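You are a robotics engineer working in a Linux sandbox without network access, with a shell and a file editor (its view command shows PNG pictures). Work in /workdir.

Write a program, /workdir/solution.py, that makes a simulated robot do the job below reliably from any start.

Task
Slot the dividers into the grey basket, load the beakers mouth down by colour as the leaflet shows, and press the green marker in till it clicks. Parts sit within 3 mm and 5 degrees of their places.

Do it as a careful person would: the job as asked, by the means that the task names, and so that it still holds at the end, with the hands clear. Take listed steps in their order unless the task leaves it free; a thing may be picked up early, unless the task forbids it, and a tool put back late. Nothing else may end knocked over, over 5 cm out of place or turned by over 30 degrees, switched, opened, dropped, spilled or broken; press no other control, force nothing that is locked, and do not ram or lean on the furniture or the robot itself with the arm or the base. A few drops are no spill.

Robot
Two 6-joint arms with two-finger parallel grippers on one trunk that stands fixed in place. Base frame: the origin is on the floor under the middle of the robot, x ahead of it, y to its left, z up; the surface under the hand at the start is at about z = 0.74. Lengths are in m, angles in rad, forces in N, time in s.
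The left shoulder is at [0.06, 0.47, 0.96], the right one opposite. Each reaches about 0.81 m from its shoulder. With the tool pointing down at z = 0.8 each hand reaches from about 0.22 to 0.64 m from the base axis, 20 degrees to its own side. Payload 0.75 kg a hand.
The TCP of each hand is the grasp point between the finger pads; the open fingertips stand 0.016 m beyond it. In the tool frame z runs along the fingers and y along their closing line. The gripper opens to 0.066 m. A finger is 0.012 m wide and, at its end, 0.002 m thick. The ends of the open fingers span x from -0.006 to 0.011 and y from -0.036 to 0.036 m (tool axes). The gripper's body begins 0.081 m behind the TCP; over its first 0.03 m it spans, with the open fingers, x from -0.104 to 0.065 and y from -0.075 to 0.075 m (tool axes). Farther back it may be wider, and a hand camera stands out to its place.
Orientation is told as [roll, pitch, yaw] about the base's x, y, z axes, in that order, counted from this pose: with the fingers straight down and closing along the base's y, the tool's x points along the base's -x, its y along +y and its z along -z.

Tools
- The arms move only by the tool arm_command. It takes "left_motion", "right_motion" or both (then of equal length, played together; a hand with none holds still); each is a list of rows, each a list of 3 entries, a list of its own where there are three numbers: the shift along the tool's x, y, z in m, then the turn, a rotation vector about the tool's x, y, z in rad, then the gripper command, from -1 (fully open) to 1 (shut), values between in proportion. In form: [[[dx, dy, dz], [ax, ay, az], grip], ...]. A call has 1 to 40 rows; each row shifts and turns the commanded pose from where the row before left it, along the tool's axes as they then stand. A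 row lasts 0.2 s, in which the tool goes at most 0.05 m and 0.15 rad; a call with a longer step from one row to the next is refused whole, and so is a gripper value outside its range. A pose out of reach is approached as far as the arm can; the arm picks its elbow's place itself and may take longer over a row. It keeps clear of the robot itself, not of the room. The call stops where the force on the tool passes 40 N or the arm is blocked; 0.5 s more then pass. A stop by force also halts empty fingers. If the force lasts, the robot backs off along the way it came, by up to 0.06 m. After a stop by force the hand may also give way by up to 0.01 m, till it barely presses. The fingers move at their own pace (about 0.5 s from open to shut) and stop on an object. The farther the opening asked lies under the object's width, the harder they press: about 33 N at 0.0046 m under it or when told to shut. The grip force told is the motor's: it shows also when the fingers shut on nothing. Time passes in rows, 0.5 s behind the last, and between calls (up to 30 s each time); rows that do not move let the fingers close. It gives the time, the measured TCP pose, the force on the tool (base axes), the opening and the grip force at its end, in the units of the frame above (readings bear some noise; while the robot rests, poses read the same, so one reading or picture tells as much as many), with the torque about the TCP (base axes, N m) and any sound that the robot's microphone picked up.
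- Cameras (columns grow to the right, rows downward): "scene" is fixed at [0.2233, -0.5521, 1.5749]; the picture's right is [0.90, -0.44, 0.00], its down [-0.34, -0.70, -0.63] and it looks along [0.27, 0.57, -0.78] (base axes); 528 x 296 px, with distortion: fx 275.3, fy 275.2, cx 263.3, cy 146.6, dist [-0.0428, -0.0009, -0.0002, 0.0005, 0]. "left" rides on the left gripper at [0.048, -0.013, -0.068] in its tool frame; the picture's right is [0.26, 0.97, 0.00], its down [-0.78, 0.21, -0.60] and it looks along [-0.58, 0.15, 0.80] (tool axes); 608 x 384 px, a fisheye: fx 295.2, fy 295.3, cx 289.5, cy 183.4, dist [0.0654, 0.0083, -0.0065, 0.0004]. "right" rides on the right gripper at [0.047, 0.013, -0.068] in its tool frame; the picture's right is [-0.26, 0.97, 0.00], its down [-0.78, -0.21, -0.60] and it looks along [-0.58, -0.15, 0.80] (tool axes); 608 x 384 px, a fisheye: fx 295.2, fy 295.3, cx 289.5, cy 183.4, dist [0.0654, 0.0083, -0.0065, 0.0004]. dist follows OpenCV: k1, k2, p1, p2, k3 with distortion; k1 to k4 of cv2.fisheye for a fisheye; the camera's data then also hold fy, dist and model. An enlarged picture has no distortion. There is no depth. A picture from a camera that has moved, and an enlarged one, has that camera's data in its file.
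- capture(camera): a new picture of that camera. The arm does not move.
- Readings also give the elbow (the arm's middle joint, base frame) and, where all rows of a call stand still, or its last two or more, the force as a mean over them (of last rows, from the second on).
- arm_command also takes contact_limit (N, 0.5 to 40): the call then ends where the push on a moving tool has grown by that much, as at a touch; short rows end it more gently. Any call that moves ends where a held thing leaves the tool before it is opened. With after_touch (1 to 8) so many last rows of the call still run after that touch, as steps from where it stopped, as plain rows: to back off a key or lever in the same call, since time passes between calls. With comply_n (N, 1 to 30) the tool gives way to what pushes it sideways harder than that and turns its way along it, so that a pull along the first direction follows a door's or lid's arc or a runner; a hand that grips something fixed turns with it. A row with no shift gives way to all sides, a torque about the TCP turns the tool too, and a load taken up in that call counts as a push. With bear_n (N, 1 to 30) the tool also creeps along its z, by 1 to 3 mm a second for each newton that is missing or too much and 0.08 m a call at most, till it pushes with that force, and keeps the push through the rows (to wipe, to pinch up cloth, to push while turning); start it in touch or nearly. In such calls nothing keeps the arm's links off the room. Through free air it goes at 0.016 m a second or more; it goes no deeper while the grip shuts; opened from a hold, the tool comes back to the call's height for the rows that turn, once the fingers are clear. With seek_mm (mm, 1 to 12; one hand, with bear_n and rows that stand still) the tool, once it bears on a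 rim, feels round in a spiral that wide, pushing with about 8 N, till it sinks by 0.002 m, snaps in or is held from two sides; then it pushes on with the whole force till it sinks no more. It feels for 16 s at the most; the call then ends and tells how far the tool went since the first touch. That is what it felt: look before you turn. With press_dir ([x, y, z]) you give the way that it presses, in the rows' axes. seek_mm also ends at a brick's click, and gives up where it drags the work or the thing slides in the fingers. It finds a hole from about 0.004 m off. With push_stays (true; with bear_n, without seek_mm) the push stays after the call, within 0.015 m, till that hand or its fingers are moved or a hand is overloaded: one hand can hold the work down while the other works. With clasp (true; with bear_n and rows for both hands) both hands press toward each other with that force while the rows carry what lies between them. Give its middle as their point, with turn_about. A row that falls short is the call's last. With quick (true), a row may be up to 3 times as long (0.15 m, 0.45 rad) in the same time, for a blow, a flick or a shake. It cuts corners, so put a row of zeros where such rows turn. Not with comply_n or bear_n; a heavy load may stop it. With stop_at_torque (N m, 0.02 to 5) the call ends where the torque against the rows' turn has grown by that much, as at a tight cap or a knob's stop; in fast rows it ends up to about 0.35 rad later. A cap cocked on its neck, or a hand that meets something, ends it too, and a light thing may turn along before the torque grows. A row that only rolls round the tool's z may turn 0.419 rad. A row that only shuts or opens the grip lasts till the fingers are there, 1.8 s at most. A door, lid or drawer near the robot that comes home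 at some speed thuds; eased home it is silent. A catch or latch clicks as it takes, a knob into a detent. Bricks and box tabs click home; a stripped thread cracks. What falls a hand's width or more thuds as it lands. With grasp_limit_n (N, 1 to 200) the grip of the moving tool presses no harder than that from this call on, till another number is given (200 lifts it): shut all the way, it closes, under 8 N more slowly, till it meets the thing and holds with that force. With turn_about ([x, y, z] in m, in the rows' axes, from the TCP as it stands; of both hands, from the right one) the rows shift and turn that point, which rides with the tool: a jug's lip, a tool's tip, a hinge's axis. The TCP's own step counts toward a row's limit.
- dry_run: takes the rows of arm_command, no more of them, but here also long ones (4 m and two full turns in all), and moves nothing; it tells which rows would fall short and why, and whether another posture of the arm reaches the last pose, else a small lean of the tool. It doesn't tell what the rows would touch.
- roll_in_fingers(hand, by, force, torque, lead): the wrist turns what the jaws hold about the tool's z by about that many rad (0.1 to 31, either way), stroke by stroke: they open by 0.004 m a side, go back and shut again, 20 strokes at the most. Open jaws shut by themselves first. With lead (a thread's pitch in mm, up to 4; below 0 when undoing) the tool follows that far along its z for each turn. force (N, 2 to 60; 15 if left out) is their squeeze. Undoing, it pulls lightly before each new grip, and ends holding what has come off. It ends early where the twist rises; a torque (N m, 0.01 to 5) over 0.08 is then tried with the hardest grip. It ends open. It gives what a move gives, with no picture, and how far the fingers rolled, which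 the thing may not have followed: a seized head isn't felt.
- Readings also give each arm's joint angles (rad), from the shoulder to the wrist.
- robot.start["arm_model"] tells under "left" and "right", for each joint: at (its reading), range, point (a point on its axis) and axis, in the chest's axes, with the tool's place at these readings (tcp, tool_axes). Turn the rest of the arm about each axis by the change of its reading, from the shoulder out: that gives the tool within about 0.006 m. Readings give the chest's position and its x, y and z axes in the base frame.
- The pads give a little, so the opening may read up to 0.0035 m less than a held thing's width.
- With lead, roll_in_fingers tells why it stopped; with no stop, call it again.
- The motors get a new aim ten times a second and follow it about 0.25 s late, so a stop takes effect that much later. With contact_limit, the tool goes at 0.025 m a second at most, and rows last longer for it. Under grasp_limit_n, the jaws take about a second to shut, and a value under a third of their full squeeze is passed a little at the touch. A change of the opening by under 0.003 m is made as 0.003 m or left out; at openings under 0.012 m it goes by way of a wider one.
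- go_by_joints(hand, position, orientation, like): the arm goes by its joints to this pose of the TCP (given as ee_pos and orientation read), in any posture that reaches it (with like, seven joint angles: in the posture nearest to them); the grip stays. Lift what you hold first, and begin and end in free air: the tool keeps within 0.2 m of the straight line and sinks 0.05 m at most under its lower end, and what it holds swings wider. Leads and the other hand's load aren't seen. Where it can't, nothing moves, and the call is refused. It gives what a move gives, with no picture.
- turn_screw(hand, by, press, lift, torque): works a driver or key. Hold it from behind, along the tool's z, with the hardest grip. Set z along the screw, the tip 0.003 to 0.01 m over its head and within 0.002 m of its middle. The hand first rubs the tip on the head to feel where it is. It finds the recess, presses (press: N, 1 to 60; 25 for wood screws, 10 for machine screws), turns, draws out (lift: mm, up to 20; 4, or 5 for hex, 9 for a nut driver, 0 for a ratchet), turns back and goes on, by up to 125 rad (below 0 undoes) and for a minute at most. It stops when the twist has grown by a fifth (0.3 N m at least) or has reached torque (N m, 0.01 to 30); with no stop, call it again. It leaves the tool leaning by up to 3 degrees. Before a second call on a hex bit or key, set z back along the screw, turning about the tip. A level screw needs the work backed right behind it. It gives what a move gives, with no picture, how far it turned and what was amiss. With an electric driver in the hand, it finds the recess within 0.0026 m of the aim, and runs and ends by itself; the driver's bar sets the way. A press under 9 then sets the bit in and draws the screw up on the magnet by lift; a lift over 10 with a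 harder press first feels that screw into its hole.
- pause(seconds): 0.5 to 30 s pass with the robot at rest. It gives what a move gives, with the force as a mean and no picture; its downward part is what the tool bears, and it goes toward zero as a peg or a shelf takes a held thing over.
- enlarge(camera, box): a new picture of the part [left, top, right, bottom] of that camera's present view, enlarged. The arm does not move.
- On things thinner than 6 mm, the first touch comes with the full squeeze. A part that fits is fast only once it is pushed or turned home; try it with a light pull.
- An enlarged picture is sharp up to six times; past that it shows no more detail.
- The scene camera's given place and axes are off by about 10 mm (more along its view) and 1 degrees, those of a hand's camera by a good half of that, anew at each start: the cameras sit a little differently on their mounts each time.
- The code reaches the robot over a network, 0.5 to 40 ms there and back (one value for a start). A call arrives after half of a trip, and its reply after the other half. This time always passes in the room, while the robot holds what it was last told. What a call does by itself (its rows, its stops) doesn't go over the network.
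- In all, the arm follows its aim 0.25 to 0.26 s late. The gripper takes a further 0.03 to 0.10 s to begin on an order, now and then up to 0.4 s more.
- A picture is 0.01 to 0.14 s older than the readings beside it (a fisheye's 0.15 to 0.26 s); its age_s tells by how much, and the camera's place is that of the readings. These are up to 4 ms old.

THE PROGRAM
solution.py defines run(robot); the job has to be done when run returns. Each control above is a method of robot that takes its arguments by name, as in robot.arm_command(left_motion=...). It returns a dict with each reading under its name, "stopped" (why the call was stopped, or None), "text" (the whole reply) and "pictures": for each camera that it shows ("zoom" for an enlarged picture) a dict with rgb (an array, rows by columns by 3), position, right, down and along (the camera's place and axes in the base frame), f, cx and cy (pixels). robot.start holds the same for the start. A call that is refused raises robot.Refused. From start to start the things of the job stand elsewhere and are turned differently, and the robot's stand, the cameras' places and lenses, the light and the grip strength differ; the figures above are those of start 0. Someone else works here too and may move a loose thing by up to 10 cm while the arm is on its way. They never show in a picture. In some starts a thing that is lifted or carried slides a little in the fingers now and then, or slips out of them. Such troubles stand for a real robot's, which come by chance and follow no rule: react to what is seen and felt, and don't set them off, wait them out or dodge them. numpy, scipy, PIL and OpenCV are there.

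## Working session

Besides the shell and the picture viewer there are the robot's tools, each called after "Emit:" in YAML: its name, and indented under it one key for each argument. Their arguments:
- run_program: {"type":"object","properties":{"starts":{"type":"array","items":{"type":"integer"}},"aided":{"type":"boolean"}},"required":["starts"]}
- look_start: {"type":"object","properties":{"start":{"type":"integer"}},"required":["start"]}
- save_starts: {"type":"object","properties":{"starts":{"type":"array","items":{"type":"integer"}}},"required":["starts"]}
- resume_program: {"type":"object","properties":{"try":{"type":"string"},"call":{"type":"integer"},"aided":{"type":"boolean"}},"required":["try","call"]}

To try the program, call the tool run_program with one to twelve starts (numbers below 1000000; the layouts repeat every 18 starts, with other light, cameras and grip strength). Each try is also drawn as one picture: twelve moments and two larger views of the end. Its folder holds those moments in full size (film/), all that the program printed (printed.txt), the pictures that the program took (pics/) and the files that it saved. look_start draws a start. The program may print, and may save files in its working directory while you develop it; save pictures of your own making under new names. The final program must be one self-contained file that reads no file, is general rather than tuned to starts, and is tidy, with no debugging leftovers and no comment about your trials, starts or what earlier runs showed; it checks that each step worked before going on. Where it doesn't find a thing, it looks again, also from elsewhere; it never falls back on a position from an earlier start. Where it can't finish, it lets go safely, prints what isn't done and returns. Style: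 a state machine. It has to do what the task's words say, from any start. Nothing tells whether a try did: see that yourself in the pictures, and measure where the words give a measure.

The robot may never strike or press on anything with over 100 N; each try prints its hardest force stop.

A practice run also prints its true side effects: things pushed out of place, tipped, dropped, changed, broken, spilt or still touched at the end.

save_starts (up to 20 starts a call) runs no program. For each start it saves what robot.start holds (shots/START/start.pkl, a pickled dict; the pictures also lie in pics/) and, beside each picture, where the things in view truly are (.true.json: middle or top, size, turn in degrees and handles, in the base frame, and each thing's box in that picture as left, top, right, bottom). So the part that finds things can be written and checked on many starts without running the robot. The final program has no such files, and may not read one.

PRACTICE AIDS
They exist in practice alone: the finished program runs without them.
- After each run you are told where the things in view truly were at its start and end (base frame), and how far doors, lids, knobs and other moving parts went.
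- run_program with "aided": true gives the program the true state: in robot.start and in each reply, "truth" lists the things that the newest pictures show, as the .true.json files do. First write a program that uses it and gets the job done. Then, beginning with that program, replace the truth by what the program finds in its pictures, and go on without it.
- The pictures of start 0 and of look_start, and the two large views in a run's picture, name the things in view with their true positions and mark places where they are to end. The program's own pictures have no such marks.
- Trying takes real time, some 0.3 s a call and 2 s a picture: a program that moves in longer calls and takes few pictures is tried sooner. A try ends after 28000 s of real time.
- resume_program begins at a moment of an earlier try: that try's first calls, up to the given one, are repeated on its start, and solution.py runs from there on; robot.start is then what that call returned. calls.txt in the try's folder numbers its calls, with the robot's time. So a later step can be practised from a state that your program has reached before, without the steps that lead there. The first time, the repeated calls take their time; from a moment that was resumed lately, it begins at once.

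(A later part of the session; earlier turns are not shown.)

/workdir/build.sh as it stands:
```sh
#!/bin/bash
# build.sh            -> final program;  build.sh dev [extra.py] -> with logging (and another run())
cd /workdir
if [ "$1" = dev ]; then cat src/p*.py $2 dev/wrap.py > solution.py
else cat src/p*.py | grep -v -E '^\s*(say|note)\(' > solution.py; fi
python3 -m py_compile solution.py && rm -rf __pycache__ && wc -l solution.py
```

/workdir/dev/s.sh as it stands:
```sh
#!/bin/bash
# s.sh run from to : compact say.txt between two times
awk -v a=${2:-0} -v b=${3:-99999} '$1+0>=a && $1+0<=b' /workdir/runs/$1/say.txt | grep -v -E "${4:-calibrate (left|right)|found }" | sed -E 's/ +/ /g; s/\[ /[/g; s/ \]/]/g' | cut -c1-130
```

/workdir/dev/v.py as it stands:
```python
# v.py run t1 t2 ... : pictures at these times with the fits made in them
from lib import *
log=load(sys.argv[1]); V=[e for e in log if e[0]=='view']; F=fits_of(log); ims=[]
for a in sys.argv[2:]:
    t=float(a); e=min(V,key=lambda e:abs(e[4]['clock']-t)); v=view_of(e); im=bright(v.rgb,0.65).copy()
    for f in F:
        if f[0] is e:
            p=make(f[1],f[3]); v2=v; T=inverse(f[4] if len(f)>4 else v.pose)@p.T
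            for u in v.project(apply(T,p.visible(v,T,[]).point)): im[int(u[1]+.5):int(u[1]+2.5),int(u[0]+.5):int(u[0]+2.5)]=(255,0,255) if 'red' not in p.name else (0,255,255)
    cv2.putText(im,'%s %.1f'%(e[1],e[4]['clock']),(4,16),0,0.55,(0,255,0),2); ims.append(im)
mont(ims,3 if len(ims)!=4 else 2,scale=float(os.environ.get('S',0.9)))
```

Emit:
run_program:
  starts: [1080,1081,1082,1083,1084,1085,1086,1087]
  aided: true

```text
start 1080: the program ran to its end; ended at 509 s after 355 calls; force stops 0; side effects: none; picture: runs/048_start1080/film.png
truly, at the start (base frame, m): grey beaker basket middle [0.461, 0.056, 0.766], turned -72.0 degrees; long black divider middle [0.462, 0.364, 0.768], turned -78.0 degrees; short white divider middle [0.512, 0.375, 0.768], turned 102.0 degrees; long black divider middle [0.563, 0.387, 0.768], turned -78.0 degrees; short white divider middle [0.614, 0.398, 0.768], turned 102.0 degrees; blue beaker middle [0.329, -0.161, 0.784], turned 108.0 degrees; blue beaker middle [0.449, -0.258, 0.784], turned 92.0 degrees; blue beaker middle [0.608, -0.335, 0.784], turned 83.0 degrees; yellow beaker middle [0.31, -0.247, 0.784], turned 84.0 degrees; yellow beaker middle [0.465, -0.342, 0.784], turned 103.0 degrees; yellow beaker middle [0.584, -0.146, 0.784], turned 106.0 degrees; red beaker middle [0.322, -0.337, 0.784], turned 83.0 degrees; red beaker middle [0.418, -0.144, 0.784], turned 76.0 degrees; red beaker middle [0.576, -0.235, 0.784], turned 90.0 degrees; green marker middle [0.349, 0.337, 0.756], turned -118.0 degrees; marker block middle [0.349, 0.337, 0.747], turned -118.0 degrees
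truly, at the end (base frame, m): grey beaker basket middle [0.445, 0.066, 0.766], turned -72.0 degrees; long black divider middle [0.424, 0.059, 0.768], turned -71.0 degrees; short white divider middle [0.446, 0.106, 0.768], turned -162.0 degrees; long black divider middle [0.49, 0.081, 0.768], turned -71.0 degrees; short white divider middle [0.469, 0.035, 0.768], turned -162.0 degrees; blue beaker middle [0.329, -0.161, 0.784], turned 108.0 degrees; blue beaker middle [0.449, -0.258, 0.784], turned 92.0 degrees; blue beaker middle [0.608, -0.335, 0.784], turned 83.0 degrees; yellow beaker middle [0.31, -0.247, 0.784], turned 84.0 degrees; yellow beaker middle [0.465, -0.342, 0.784], turned 103.0 degrees; yellow beaker middle [0.584, -0.146, 0.784], turned 106.0 degrees; red beaker middle [0.322, -0.337, 0.784], turned 83.0 degrees; red beaker middle [0.418, -0.144, 0.784], turned 76.0 degrees; red beaker middle [0.576, -0.235, 0.784], turned 90.0 degrees; green marker middle [0.349, 0.337, 0.756], turned -118.0 degrees; marker block middle [0.349, 0.337, 0.747], turned -118.0 degrees
slot: the black divider has left the left hand

start 1081: the program ran to its end; ended at 680 s after 480 calls; force stops 0; side effects: none; picture: runs/048_start1081/film.png
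truly, at the start (base frame, m): grey beaker basket middle [0.478, 0.018, 0.766], turned 82.0 degrees; long black divider middle [0.454, 0.346, 0.768], turned -97.0 degrees; short white divider middle [0.506, 0.34, 0.768], turned 83.0 degrees; long black divider middle [0.558, 0.334, 0.768], turned -97.0 degrees; short white divider middle [0.609, 0.328, 0.768], turned 83.0 degrees; blue beaker middle [0.39, -0.197, 0.784], turned 83.0 degrees; blue beaker middle [0.54, -0.296, 0.784], turned 101.0 degrees; blue beaker middle [0.728, -0.345, 0.784], turned 103.0 degrees; yellow beaker middle [0.421, -0.283, 0.784], turned 116.0 degrees; yellow beaker middle [0.571, -0.39, 0.784], turned 109.0 degrees; yellow beaker middle [0.632, -0.209, 0.784], turned 65.0 degrees; red beaker middle [0.39, -0.381, 0.784], turned 93.0 degrees; red beaker middle [0.536, -0.174, 0.784], turned 68.0 degrees; red beaker middle [0.631, -0.293, 0.784], turned 94.0 degrees; green marker middle [0.352, 0.251, 0.756], turned -51.0 degrees; marker block middle [0.352, 0.251, 0.747], turned -51.0 degrees
truly, at the end (base frame, m): grey beaker basket middle [0.536, 0.037, 0.766], turned 58.0 degrees; long black divider middle [0.495, 0.062, 0.768], turned 58.0 degrees; short white divider middle [0.544, 0.076, 0.768], turned 148.0 degrees; long black divider middle [0.555, 0.025, 0.768], turned -122.0 degrees; short white divider middle [0.505, 0.011, 0.768], turned 149.0 degrees; blue beaker middle [0.39, -0.197, 0.784], turned 83.0 degrees; blue beaker middle [0.54, -0.296, 0.784], turned 101.0 degrees; blue beaker middle [0.728, -0.345, 0.784], turned 103.0 degrees; yellow beaker middle [0.421, -0.283, 0.784], turned 116.0 degrees; yellow beaker middle [0.571, -0.39, 0.784], turned 109.0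 degrees; yellow beaker middle [0.632, -0.209, 0.784], turned 65.0 degrees; red beaker middle [0.39, -0.381, 0.784], turned 93.0 degrees; red beaker middle [0.536, -0.174, 0.784], turned 68.0 degrees; red beaker middle [0.631, -0.293, 0.784], turned 94.0 degrees; black filter handle middle [0.4, 0.65, 0.765], turned -90.0 degrees; handle block middle [0.4, 0.65, 0.747], turned -90.0 degrees
pick: the right hand has missed the basket
slot: the black divider has left the left hand

start 1082: the program ran to its end; ended at 502 s after 359 calls; force stops 0; side effects: none; picture: runs/048_start1082/film.png
truly, at the start (base frame, m): grey beaker basket middle [0.463, 0.072, 0.766], turned -12.0 degrees; long black divider middle [0.468, 0.375, 0.768], turned -98.0 degrees; short white divider middle [0.519, 0.368, 0.768], turned 82.0 degrees; long black divider middle [0.571, 0.361, 0.768], turned -98.0 degrees; short white divider middle [0.622, 0.354, 0.768], turned 82.0 degrees; blue beaker middle [0.324, -0.151, 0.784], turned 68.0 degrees; blue beaker middle [0.463, -0.245, 0.784], turned 58.0 degrees; blue beaker middle [0.668, -0.354, 0.784], turned 114.0 degrees; yellow beaker middle [0.343, -0.236, 0.784], turned 84.0 degrees; yellow beaker middle [0.484, -0.375, 0.784], turned 100.0 degrees; yellow beaker middle [0.578, -0.131, 0.784], turned 84.0 degrees; red beaker middle [0.346, -0.371, 0.784], turned 122.0 degrees; red beaker middle [0.444, -0.152, 0.784], turned 89.0 degrees; red beaker middle [0.562, -0.271, 0.784], turned 112.0 degrees; green marker middle [0.365, 0.322, 0.756], turned -79.0 degrees; marker block middle [0.365, 0.322, 0.747], turned -79.0 degrees
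truly, at the end (base frame, m): grey beaker basket middle [0.464, 0.071, 0.766], turned -12.0 degrees; long black divider middle [0.474, 0.118, 0.768], turned -12.0 degrees; short white divider middle [0.431, 0.091, 0.768], turned 78.0 degrees; long black divider middle [0.459, 0.05, 0.768], turned -12.0 degrees; short white divider middle [0.503, 0.076, 0.768], turned 78.0 degrees; blue beaker middle [0.324, -0.151, 0.784], turned 68.0 degrees; blue beaker middle [0.463, -0.245, 0.784], turned 58.0 degrees; blue beaker middle [0.668, -0.354, 0.784], turned 114.0 degrees; yellow beaker middle [0.343, -0.236, 0.784], turned 84.0 degrees; yellow beaker middle [0.484, -0.375, 0.784], turned 100.0 degrees; yellow beaker middle [0.578, -0.131, 0.784], turned 84.0 degrees; red beaker middle [0.346, -0.371, 0.784], turned 122.0 degrees; red beaker middle [0.444, -0.152, 0.784], turned 89.0 degrees; red beaker middle [0.562, -0.271, 0.784], turned 112.0 degrees; green marker middle [0.365, 0.322, 0.756], turned -79.0 degrees; marker block middle [0.365, 0.322, 0.747], turned -79.0 degrees
slot: the black divider has left the left hand

start 1083: the program ran to its end; ended at 588 s after 389 calls; force stops 0; side effects: none; picture: runs/048_start1083/film.png
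truly, at the start (base frame, m): grey beaker basket middle [0.482, 0.007, 0.766], turned 54.0 degrees; long black divider middle [0.454, 0.3, 0.768], turned -72.0 degrees; short white divider middle [0.503, 0.316, 0.768], turned 108.0 degrees; long black divider middle [0.553, 0.331, 0.768], turned -72.0 degrees; short white divider middle [0.602, 0.347, 0.768], turned 108.0 degrees; blue beaker middle [0.394, -0.219, 0.784], turned 100.0 degrees; blue beaker middle [0.499, -0.283, 0.784], turned 104.0 degrees; blue beaker middle [0.567, -0.374, 0.784], turned 103.0 degrees; yellow beaker middle [0.367, -0.303, 0.784], turned 89.0 degrees; yellow beaker middle [0.483, -0.414, 0.784], turned 86.0 degrees; yellow beaker middle [0.605, -0.205, 0.784], turned 94.0 degrees; red beaker middle [0.341, -0.426, 0.784], turned 78.0 degrees; red beaker middle [0.481, -0.205, 0.784], turned 90.0 degrees; red beaker middle [0.593, -0.291, 0.784], turned 95.0 degrees; green marker middle [0.295, 0.247, 0.756], turned -102.0 degrees; marker block middle [0.295, 0.247, 0.747], turned -102.0 degrees
truly, at the end (base frame, m): grey beaker basket middle [0.459, 0.033, 0.766], turned 70.0 degrees; long black divider middle [0.48, 0.025, 0.768], turned 70.0 degrees; short white divider middle [0.46, 0.073, 0.768], turned 160.0 degrees; long black divider middle [0.414, 0.049, 0.768], turned -110.0 degrees; short white divider middle [0.434, 0.001, 0.768], turned 160.0 degrees; blue beaker middle [0.394, -0.219, 0.784], turned 100.0 degrees; blue beaker middle [0.499, -0.283, 0.784], turned 104.0 degrees; blue beaker middle [0.567, -0.374, 0.784], turned 103.0 degrees; yellow beaker middle [0.367, -0.303, 0.784], turned 89.0 degrees; yellow beaker middle [0.483, -0.414, 0.784], turned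 86.0 degrees; yellow beaker middle [0.605, -0.205, 0.784], turned 94.0 degrees; red beaker middle [0.341, -0.426, 0.784], turned 78.0 degrees; red beaker middle [0.481, -0.205, 0.784], turned 90.0 degrees; red beaker middle [0.593, -0.291, 0.784], turned 95.0 degrees; green marker middle [0.295, 0.247, 0.756], turned -102.0 degrees; steel baffle middle [0.515, 0.581, 0.749], turned -90.0 degrees
slot: the black divider has left the left hand

start 1084: the program ran to its end; ended at 490 s after 350 calls; force stops 0; side effects: none; picture: runs/048_start1084/film.png
truly, at the start (base frame, m): grey beaker basket middle [0.509, 0.138, 0.766], turned 172.0 degrees; long black divider middle [0.457, 0.449, 0.768], turned -80.0 degrees; short white divider middle [0.508, 0.458, 0.768], turned 100.0 degrees; long black divider middle [0.559, 0.467, 0.768], turned -80.0 degrees; short white divider middle [0.611, 0.477, 0.768], turned 100.0 degrees; blue beaker middle [0.378, -0.052, 0.784], turned 108.0 degrees; blue beaker middle [0.481, -0.139, 0.784], turned 90.0 degrees; blue beaker middle [0.693, -0.144, 0.784], turned 90.0 degrees; yellow beaker middle [0.311, -0.16, 0.784], turned 102.0 degrees; yellow beaker middle [0.508, -0.252, 0.784], turned 65.0 degrees; yellow beaker middle [0.575, -0.059, 0.784], turned 98.0 degrees; red beaker middle [0.393, -0.27, 0.784], turned 113.0 degrees; red beaker middle [0.478, -0.062, 0.784], turned 86.0 degrees; red beaker middle [0.59, -0.143, 0.784], turned 101.0 degrees; green marker middle [0.319, 0.339, 0.756], turned -105.0 degrees; marker block middle [0.319, 0.339, 0.747], turned -105.0 degrees
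truly, at the end (base frame, m): grey beaker basket middle [0.509, 0.139, 0.766], turned 172.0 degrees; long black divider middle [0.512, 0.161, 0.768], turned -8.0 degrees; short white divider middle [0.47, 0.131, 0.768], turned 82.0 degrees; long black divider middle [0.503, 0.092, 0.768], turned -8.0 degrees; short white divider middle [0.544, 0.122, 0.768], turned 82.0 degrees; blue beaker middle [0.378, -0.052, 0.784], turned 108.0 degrees; blue beaker middle [0.481, -0.139, 0.784], turned 90.0 degrees; blue beaker middle [0.693, -0.144, 0.784], turned 90.0 degrees; yellow beaker middle [0.311, -0.16, 0.784], turned 102.0 degrees; yellow beaker middle [0.508, -0.252, 0.784], turned 65.0 degrees; yellow beaker middle [0.575, -0.059, 0.784], turned 98.0 degrees; red beaker middle [0.393, -0.27, 0.784], turned 113.0 degrees; red beaker middle [0.478, -0.062, 0.784], turned 86.0 degrees; red beaker middle [0.59, -0.143, 0.784], turned 101.0 degrees; green marker middle [0.319, 0.339, 0.756], turned -105.0 degrees; marker block middle [0.319, 0.339, 0.747], turned -105.0 degrees
slot: the white divider has left the left hand

start 1085: the program ran to its end; ended at 807 s after 504 calls; force stops 0; side effects: none; picture: runs/048_start1085/film.png
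truly, at the start (base frame, m): grey beaker basket middle [0.499, 0.048, 0.766], turned -171.0 degrees; long black divider middle [0.494, 0.383, 0.768], turned -112.0 degrees; short white divider middle [0.542, 0.363, 0.768], turned 68.0 degrees; long black divider middle [0.59, 0.344, 0.768], turned -112.0 degrees; short white divider middle [0.638, 0.324, 0.768], turned 68.0 degrees; blue beaker middle [0.366, -0.167, 0.784], turned 83.0 degrees; blue beaker middle [0.471, -0.239, 0.784], turned 87.0 degrees; blue beaker middle [0.583, -0.379, 0.784], turned 70.0 degrees; yellow beaker middle [0.337, -0.253, 0.784], turned 76.0 degrees; yellow beaker middle [0.465, -0.377, 0.784], turned 84.0 degrees; yellow beaker middle [0.571, -0.167, 0.784], turned 90.0 degrees; red beaker middle [0.386, -0.352, 0.784], turned 82.0 degrees; red beaker middle [0.467, -0.156, 0.784], turned 116.0 degrees; red beaker middle [0.683, -0.25, 0.784], turned 105.0 degrees; green marker middle [0.307, 0.18, 0.756], turned -94.0 degrees; marker block middle [0.307, 0.18, 0.747], turned -94.0 degrees
truly, at the end (base frame, m): grey beaker basket middle [0.485, 0.08, 0.766], turned -172.0 degrees; long black divider middle [0.481, 0.102, 0.768], turned -172.0 degrees; short white divider middle [0.542, 0.364, 0.768], turned 68.0 degrees; long black divider middle [0.492, 0.032, 0.768], turned -172.0 degrees; short white divider middle [0.566, 0.079, 0.79], turned -82.0 degrees; blue beaker middle [0.366, -0.167, 0.784], turned 83.0 degrees; blue beaker middle [0.471, -0.239, 0.784], turned 87.0 degrees; blue beaker middle [0.583, -0.379, 0.784], turned 70.0 degrees; yellow beaker middle [0.337, -0.253, 0.784], turned 76.0 degrees; yellow beaker middle [0.465, -0.377, 0.784], turned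 84.0 degrees; yellow beaker middle [0.571, -0.167, 0.784], turned 90.0 degrees; red beaker middle [0.386, -0.352, 0.784], turned 82.0 degrees; red beaker middle [0.467, -0.156, 0.784], turned 116.0 degrees; red beaker middle [0.683, -0.25, 0.784], turned 105.0 degrees; green marker middle [0.307, 0.18, 0.756], turned -94.0 degrees; black filter handle middle [0.35, 0.7, 0.765], turned -90.0 degrees
slot: the white divider has left the left hand
a white divider is not to be found and may lie in the way
not done: a white divider is not in its place
not done: a white divider is not in its place

start 1086: the program ran to its end; ended at 710 s after 476 calls; force stops 0; side effects: none; picture: runs/048_start1086/film.png
truly, at the start (base frame, m): grey beaker basket middle [0.513, 0.161, 0.766], turned -156.0 degrees; long black divider middle [0.417, 0.459, 0.768], turned -83.0 degrees; short white divider middle [0.469, 0.465, 0.768], turned 97.0 degrees; long black divider middle [0.52, 0.472, 0.768], turned -83.0 degrees; short white divider middle [0.572, 0.478, 0.768], turned 97.0 degrees; blue beaker middle [0.308, -0.052, 0.784], turned 74.0 degrees; blue beaker middle [0.499, -0.154, 0.784], turned 83.0 degrees; blue beaker middle [0.563, -0.278, 0.784], turned 107.0 degrees; yellow beaker middle [0.369, -0.16, 0.784], turned 77.0 degrees; yellow beaker middle [0.466, -0.258, 0.784], turned 104.0 degrees; yellow beaker middle [0.563, -0.062, 0.784], turned 67.0 degrees; red beaker middle [0.382, -0.264, 0.784], turned 80.0 degrees; red beaker middle [0.474, -0.048, 0.784], turned 86.0 degrees; red beaker middle [0.605, -0.175, 0.784], turned 102.0 degrees; green marker middle [0.298, 0.299, 0.756], turned -85.0 degrees; marker block middle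 [0.298, 0.299, 0.747], turned -85.0 degrees
truly, at the end (base frame, m): grey beaker basket middle [0.515, 0.158, 0.766], turned -156.0 degrees; long black divider middle [0.506, 0.178, 0.768], turned 24.0 degrees; short white divider middle [0.554, 0.161, 0.768], turned -66.0 degrees; long black divider middle [0.534, 0.114, 0.768], turned 24.0 degrees; short white divider middle [0.485, 0.131, 0.768], turned 114.0 degrees; blue beaker middle [0.308, -0.052, 0.784], turned 74.0 degrees; blue beaker middle [0.499, -0.154, 0.784], turned 83.0 degrees; blue beaker middle [0.563, -0.278, 0.784], turned 107.0 degrees; yellow beaker middle [0.369, -0.16, 0.784], turned 77.0 degrees; yellow beaker middle [0.466, -0.258, 0.784], turned 104.0 degrees; yellow beaker middle [0.563, -0.062, 0.784], turned 67.0 degrees; red beaker middle [0.382, -0.264, 0.784], turned 80.0 degrees; red beaker middle [0.474, -0.048, 0.784], turned 86.0 degrees; red beaker middle [0.605, -0.175, 0.784], turned 102.0 degrees; green marker middle [0.298, 0.299, 0.756], turned -85.0 degrees; divider stand middle [0.488, 0.464, 0.75], turned -79.0 degrees
slot: the black divider has left the left hand
slot: the white divider has left the left hand

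start 1087: the program ran to its end; ended at 1409 s after 935 calls; force stops 0; side effects: none; picture: runs/048_start1087/film.png
truly, at the start (base frame, m): grey beaker basket middle [0.524, 0.048, 0.766], turned -110.0 degrees; long black divider middle [0.426, 0.365, 0.768], turned -105.0 degrees; short white divider middle [0.477, 0.351, 0.768], turned 75.0 degrees; long black divider middle [0.527, 0.337, 0.768], turned -105.0 degrees; short white divider middle [0.577, 0.324, 0.768], turned 75.0 degrees; blue beaker middle [0.315, -0.143, 0.784], turned 112.0 degrees; blue beaker middle [0.466, -0.25, 0.784], turned 86.0 degrees; blue beaker middle [0.678, -0.263, 0.784], turned 76.0 degrees; yellow beaker middle [0.355, -0.234, 0.784], turned 86.0 degrees; yellow beaker middle [0.467, -0.371, 0.784], turned 74.0 degrees; yellow beaker middle [0.591, -0.165, 0.784], turned 77.0 degrees; red beaker middle [0.335, -0.36, 0.784], turned 100.0 degrees; red beaker middle [0.458, -0.161, 0.784], turned 104.0 degrees; red beaker middle [0.569, -0.297, 0.784], turned 79.0 degrees; green marker middle [0.321, 0.321, 0.756], turned -92.0 degrees; marker block middle [0.321, 0.321, 0.747], turned -92.0 degrees
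truly, at the end (base frame, m): grey beaker basket middle [0.483, 0.069, 0.766], turned -87.0 degrees; long black divider middle [0.461, 0.067, 0.768], turned -87.0 degrees; short white divider middle [0.561, 0.101, 0.807], turned 179.0 degrees; long black divider middle [0.531, 0.072, 0.768], turned -87.0 degrees; short white divider middle [0.498, 0.032, 0.768], turned -177.0 degrees; blue beaker middle [0.315, -0.143, 0.784], turned 112.0 degrees; blue beaker middle [0.466, -0.25, 0.784], turned 86.0 degrees; blue beaker middle [0.678, -0.263, 0.784], turned 76.0 degrees; yellow beaker middle [0.355, -0.234, 0.784], turned 86.0 degrees; yellow beaker middle [0.467, -0.371, 0.784], turned 74.0 degrees; yellow beaker middle [0.591, -0.165, 0.784], turned 77.0 degrees; red beaker middle [0.335, -0.36, 0.784], turned 100.0 degrees; red beaker middle [0.458, -0.161, 0.784], turned 104.0 degrees; red beaker middle [0.569, -0.297, 0.784], turned 79.0 degrees; green marker middle [0.321, 0.321, 0.756], turned -92.0 degrees; marker block middle [0.321, 0.321, 0.747], turned -92.0 degrees
slot: the white divider has left the left hand
slot: the divider does not go into its grooves
slot: the white divider is not to be made out in the hand
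slot: the white divider is not to be made out in the hand
slot: the white divider is not to be made out in the hand
slot: the white divider is not to be made out in the hand
slot: the white divider is not to be made out in the hand
slot: the white divider is not to be made out in the hand
slot: the white divider is not to be made out in the hand
slot: the white divider is not to be made out in the hand
slot: the white divider is not to be made out in the hand
slot: the white divider is not to be made out in the hand
not done: a white divider is not in its place
not done: the basket is not back where it stood
```

```bash
cd /workdir && grep -H 'TEST drop' runs/048_*/say.txt | tr -s ' ' | cut -c14- | tr '\n' ';'; echo; grep -B7 -A14 'white divider has left' runs/048_start1086/say.txt | grep -v 'basket [lr]' | tr -s ' ' | cut -c1-120; echo ----; grep -A42 'TEST drop' runs/048_start1087/say.txt | grep -v -E 'basket [lr]|settle' | tr -s ' ' | cut -c1-120; echo ---; grep -E 'basket (from|away)|TROUBLE|gap|hunt' runs/048_start1081/say.txt | tr -s ' ' | cut -c1-110 | head -14
```

```text
t1080/say.txt: 315.7 TEST drop 1 1;t1081/say.txt: 420.0 TEST drop 1 2;t1082/say.txt: 214.1 TEST drop 0 1;t1083/say.txt: 359.1 TEST drop 1 1;t1084/say.txt: 452.2 TEST drop 3 1;t1085/say.txt: 393.1 TEST drop 2 0;t1086/say.txt: 307.9 TEST drop 1 0;t1087/say.txt: 482.2 TEST drop 3 0;
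 336.8 PICK
 352.0 stand 0.86 69 [-0.32 -0.62 1.38 2.08 1.29 0.2 ]
 353.9 settle 0 [ 0.42 0.82 -1.22]
 359.1 settle 4 [-0.25 0.7 0.27]
 360.0 gap 2.8 [ 0.62 0.21 0.09 0.16 -2.53 -1.24]
 361.5 SLOT
 364.5 [left_ heard: thud | stopped in row 11 (left hand): the held thing left the tool; the commanded pose is now the m
 364.5 TROUBLE the white divider has left the left hand 
 364.5 RECOVER
 371.9 CHOOSE
 371.9 SCAN
 382.7 seated 0.43 280 [-98.43 0.5 -31.61 104.55 0.44 -11.29] white
 382.7 through (196, np.float64(0.8010204081632653))
 389.3 seated 0.52 219 [-103.13 0.02 -0.04 100.86 0.02 -0.78] white
 389.3 through (222, np.float64(0.6936936936936937))
 400.1 stand 0.94
 407.9 read stand 0.99 ['white', 'white']
 415.7 read stand 0.96 ['white', 'white']
 425.1 read stand 0.98 ['white', 'white']
----
 482.2 TEST drop 3 0
 487.3 TROUBLE the white divider has left the left hand 
 487.3 RECOVER
 501.9 sight blue beaker 0.08 3 [1. 0.93] [-0.36 -0.26 0. 0. 0. 0. ] False
 501.9 CHOOSE
 501.9 SCAN
 514.4 seated 0.37 148 [-81.22 -0.27 -3.46 115.86 -0.39 49.19] white
 526.5 stand 1.00
 533.5 read stand 0.98 []
 541.4 read stand 0.98 []
 550.6 read stand 0.96 []
 581.4 sight red beaker 0.00 0 [1. 1.] [ 0. -0. 0. 0. 0. -0.] False
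 591.8 CHOOSE
 591.8 SCAN
 600.1 seated 0.62 233 [-102.84 2.02 -2.17 101.16 1.85 -1.87] white
 600.1 through (225, np.float64(0.7377777777777778))
 613.4 stand 0.92
 621.2 read stand 0.98 []
 628.9 read stand 0.98 []
 638.1 read stand 0.99 []
 649.5 sight yellow beaker 0.04 2 [0.96 0.96] [-1.04 -0.33 0. 0. 0. -0. ] False
 682.3 sight blue beaker 0.00 0 [0.54 1. ] [ 0. 0. 0. 0. 0. -0.] False
 682.3 CHOOSE
 682.3 SCAN
 689.6 seated 0.24 104 [-92.02 -0.02 -12.97 98.6 -0.08 59.7 ] white
 702.2 stand 0.00
 707.2 stand 0.00
 712.4 stand 1.00
 720.9 read stand 0.97 []
 728.1 read stand 0.96 []
 737.5 read stand 0.98 []
 772.8 CHOOSE
 772.8 SCAN
 780.2 seated 0.48 227 [-105.88 -0.04 -3. 91.98 -0.08 46.68] white
 780.2 through (178, np.float64(0.37640449438202245))
---
 28.8 hunt basket 0.87 972 ['0.51 396', '0.39 579', '0.87 972', '0.87 968', '0.45 342', '0.33 548', '0.22 206'
 76.7 hunt basket 0.83 829 ['0.35 398', '0.83 829', '0.56 420', '0.82 826', '0.58 538', '0.54 521', '0.22 245'
 101.5 hunt basket 0.90 1037 ['0.71 791', '0.71 790', '0.71 789', '0.71 791', '0.45 319', '0.35 492', '0.48 51
 187.0 move right basket from [459.67 14.72 740. ] to [439.34 23.13 740. ] tilt 0.00
 210.0 gap 0.0 [-0.46 0.4 -0.05 2.3 -1.11 2.99]
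 210.0 TROUBLE the right hand has missed the basket 
 229.7 hunt basket 0.82 1008 ['0.43 617', '0.48 746', '0.82 1008', '0.82 1008', '0.47 412', '0.47 618', '0.66 
 229.7 move left basket from [543.47 10.91 740. ] to [514.29 40.48 740. ] tilt 0.00
 247.1 gap 6.6 [ 0.26 -0.25 -0.29 -0.55 -5.99 -0.71]
 275.2 gap 2.7 [ 0.23 0.26 -0.19 0.55 -1.4 -0.82]
 330.4 move left basket from [514.5 40.11 740. ] to [514.29 40.48 740. ] tilt 0.00
 352.6 gap 6.6 [ 0.68 -0.26 0.63 -3.49 -3.79 5.87]
 378.8 gap 2.7 [ 0.09 0.65 0.25 2.65 -1.05 -0.99]
 425.4 TROUBLE the black divider has left the left hand 
```

```bash
cd /workdir && dev/s.sh 048_start1087 780 930 'basket [lr]|settle' | head -44; cd dev; S=0.6 python3 v.py 048_start1087 514.4 780.2 812 840 880 910
```

```text
 780.2 seated 0.48 227 [-105.88 -0.04 -3. 91.98 -0.08 46.68] white
 780.2 through (178, np.float64(0.37640449438202245))
 780.2 CHOOSE
 780.2 move left white divider from [488.37 105.58 767.84] to [495.31 105.98 746.] final tilt -0.15
 780.2 PICK
 802.9 gap 2.9 [-0.18 0.66 -0.2 2.7 -0.52 -6.1]
 804.5 SLOT
 825.3 held right 0.60 153 [0.03 -0.23 5.41 0.73 68.28 -0.36]
 825.3 feet [-104.36 0.27 120.61 99.14 0.06 106.35]
 836.7 tipped back 6.89195306444812
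 837.7 held right 0.46 139 [0.59 0.59 0.76 1.62 2.67 0.73]
 837.7 feet [-75.8 -0.27 62.03 128.19 0.01 62.85]
 844.3 held right 0.48 165 [-16.44 0.04 -0.35 2.06 -2.29 0.19]
 844.3 feet [-119.22 0.64 51.79 84.78 0.21 52.15]
 859.1 in [-2.14 1.34 -32.86 7.32 12.3 0.59]
 860.1 held right 0.45 138 [16.32 0.51 3.66 1.09 -65.13 0.35]
 860.1 feet [-85.28 1.51 30.95 118.43 1.3 41.8]
 864.0 held right 0.31 80 [-14.8 -0. 8.81 0.7 107.57 -0.02]
 866.0 held right 0.65 382 [-18.51 0.33 -2. 4.24 -64.51 1.42]
 866.0 feet [-98.31 -1.53 51.35 104.04 -0.84 77.19]
 876.0 tipped back 13.511447875530436
 877.1 held right 0.44 155 [-0.6 0.03 -4.14 3.39 -123.09 0.41]
 877.1 feet [-122.65 -0.56 42.9 79.58 0.43 69.68]
 883.6 held right 0.54 177 [0.85 0.25 -1.01 3.76 -10.14 -0.48]
 883.6 feet [-102.14 0.29 51.27 101.86 0.1 52.5]
 897.4 in [-1.56 0.74 -33.33 4.74 2.67 3.27]
 898.4 held right 0.36 123 [2.65 -0.03 10.86 0.88 41.18 0.29]
 900.5 held right 0.78 483 [0.03 -0.4 -0.73 -3.41 -113.05 0.66]
 900.5 feet [-98.92 1.2 21.56 103.83 0.42 44.08]
 903.9 held right 0.49 150 [-2.1 -0.26 -0.26 1.55 -6.48 0.15]
 903.9 feet [-98.53 0.49 49.1 104.05 0.41 73.17]
 918.7 tipped back 26.030361543947112
 919.8 held right 0.29 70 [1.86 0.12 17.07 0.35 9.3 0.21]
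 921.9 held right 0.70 445 [-0.88 0.21 -2.25 3.01 -253.33 1.06]
 921.9 feet [-115.34 -0.89 34.68 82.12 0.02 85.94]
 928.0 held right 0.51 169 [1.1 -0.31 -2.58 2.04 -0.34 -1.2]
 928.0 feet [-100.82 -0.4 50.47 103.18 -0.68 49.84]
```

View /tmp/a.png

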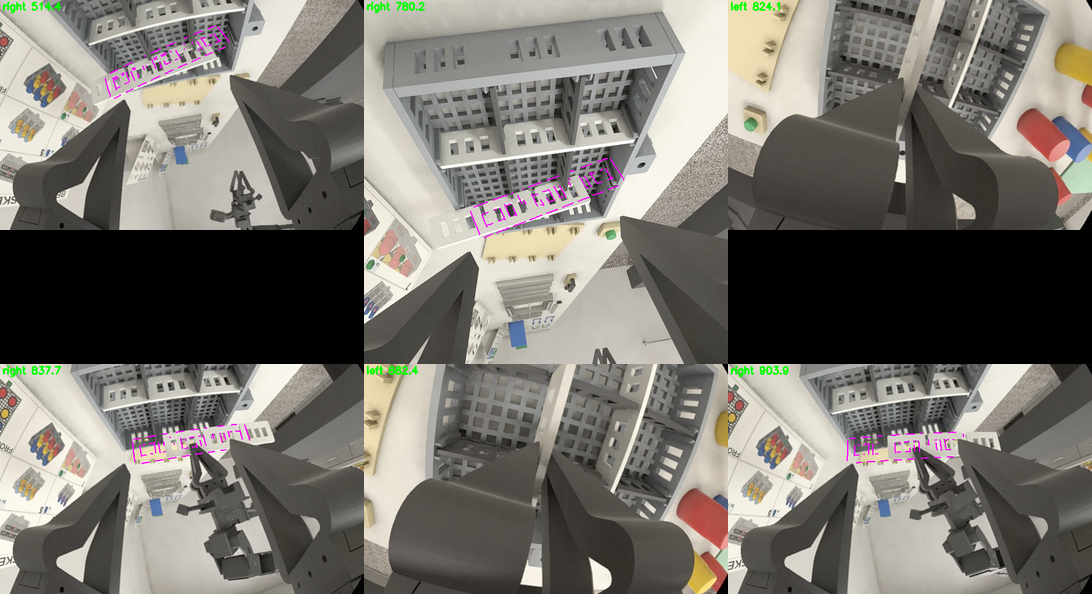

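```bash
cd /workdir && ./build.sh && python3 /tmp/unused.py; awk 'length>130' solution.py | wc -l; diff /tmp/final_v2.py solution.py | grep '^>' | cut -c3- | head -90; cp solution.py /tmp/final_v3.py; rm -rf /tmp/src_v3; cp -r src /tmp/src_v3; rm /tmp/dv.pkl
```

```text
2897 solution.py
def unused choose 2443
def unused pick 2521
def unused drag 2557
def unused nudge 2571
def unused slot 2697
def unused set_down 2721
def unused insert 2739
def unused press 2793
def unused check 2824
def unused inspect 2836
def unused recover 2853
def unused finish 2888
local unused merit view 660
local unused merit others 660
longest line 130 0
[]
0
    def good(self, fit, lenience=0.0):
        return fit.match > self.least_match - lenience and fit.count >= self.least_count
        """The pixels of those of some points of the base frame that a view shows."""
            starts = self.search(view, T, others, moves, step, 4)
            fit = max(fits, key=lambda fit: self.merit(view, fit, others) + 0.03 * (fit is fits[0]))
            if fit.match > 0.75:
    def merit(self, view, fit, others):
        return fit.match

    play = 0.012, 0.04
        self.colour, self.half, self.least_match = colour, DIVIDER_LENGTH[colour] / 2, 0.3 if colour == 'black' else 0.42
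        windows = np.array([cell * pitch + k * 0.016 for cell in (-1, 0, 1) for k in (-1, 0, 1)])
        slotted, plain, out = (height, 0, UP) if colour == 'black' else (0, height, -UP)
        self.face = np.array([(x, 0, z) for x in np.arange(0.002 - self.half, self.half - 0.001, 0.0025)
                              for z in np.arange(0.002, height - 0.001, 0.0025)
                              if (np.abs(x - windows).min() > 0.006 or abs(z - 0.022) > 0.0115)
                              and (abs(abs(x) - pitch / 2) > 0.0045 or abs(z - slotted) > 0.024)])
        for x in windows:
        uv = self.probe(view, others, apply(self.T, band))
    def plainness(self, view, T, others):
        """The share of the plate's face that shows no pattern if its pose in the camera's frame is T."""
        near = [0, np.sign(inverse(T)[1, 3]) * DIVIDER_THICKNESS / 2, 0]
        uv = self.probe(view, others, apply(view.pose @ T, self.face + near))
        slope = np.hypot(*np.gradient(cv2.GaussianBlur(self.image(view), (0, 0), 1)))
        return np.mean(lookup(slope, uv) < 0.03) if len(uv) else 0.0

    def merit(self, view, fit, others):
        """Edges alone may take the basket's grid for the plate's windows, so a plain face counts too."""
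        return fit.match / 3 + self.plainness(view, fit.T, others)

        uv = self.probe(view, others, apply(self.T, top))
def is_down(heights):
    """Whether a divider whose ends are seen at these heights stands on the basket's floor."""
    return heights.mean() < 0.003 and heights.max() < 0.005


            if self.basket.good(fit):
            if self.basket.good(fit) and calibration.surprise(view, fit) < 8:
        if fit.count * (fit.match - 0.5) < 12 or (moved and not self.basket.good(fit)):
    def sight_in_grooves(self, view, divider):
        """Fits a divider near the seat where it is thought to be, and tells whether it is there, if perhaps not quite down."""
        T, fit = divider.locate_held(view, self.parts, 0.0006)
        feet = apply(inverse(divider.T) @ T, divider.feet)
        if np.abs(feet[:, 1]).max() > 0.005 or not is_down(feet[:, 2]):
            divider.T, divider.unfinished = T, True
        return divider.good(fit) and not self.sees_through(view, divider)

    def sees_through(self, view, divider):
        """Whether a view shows the basket's edges where a divider would hide them."""
        T, into = inverse(view.pose) @ self.basket.T, inverse(divider.T) @ view.pose
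        edges = self.basket.edges(inverse(T)[:3, 3])
        hidden = edges[divider.hides(apply(into @ T, edges.point), into[:3, 3])]
        return self.basket.share(view, T, [part for part in self.parts if part is not divider], hidden)[1] > 0.47

    def search_grooves(self, aside):
        """Looks from the side whether a lacking divider stands in a pair of grooves that is thought to be empty."""
        for seat in SEATS[:4]:
            if seat.name in self.lacking() and all(seat.error(part, self.basket)[0] > 0.03 for part in self.named(seat.name)):
                divider = Divider(seat.name.split()[0], self.basket.T @ seat.T)
                self.park(self.left)
                self.aim_across(self.right, divider.T @ shift(0.045 * UP) @ turn(aside), 0.6)
                view = self.look(self.right, self.basket.corners())
                if self.sight_basket(view, 0) and self.sight_in_grooves(view, divider):
                    self.things.append(divider)

            self.search_grooves(0.3 * yaw)
MOST_SCANS = 4
MOST_JAMS = 2
        if self.counts['troubles in a row'] >= MOST_TROUBLES or self.counts['jams'] >= MOST_JAMS:
        if len(parts) < len(seats) and not holder:
            if self.counts['scans'] < MOST_SCANS:
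                return State.SCAN
            if 'divider' in name:
                print(f'a {name} is not to be found and may lie in the way')
                return State.FINISH
        for _ in range(3):
        self.counts['jams'] += 1
            if not scene.sight_in_grooves(self.side_view(), part):
```

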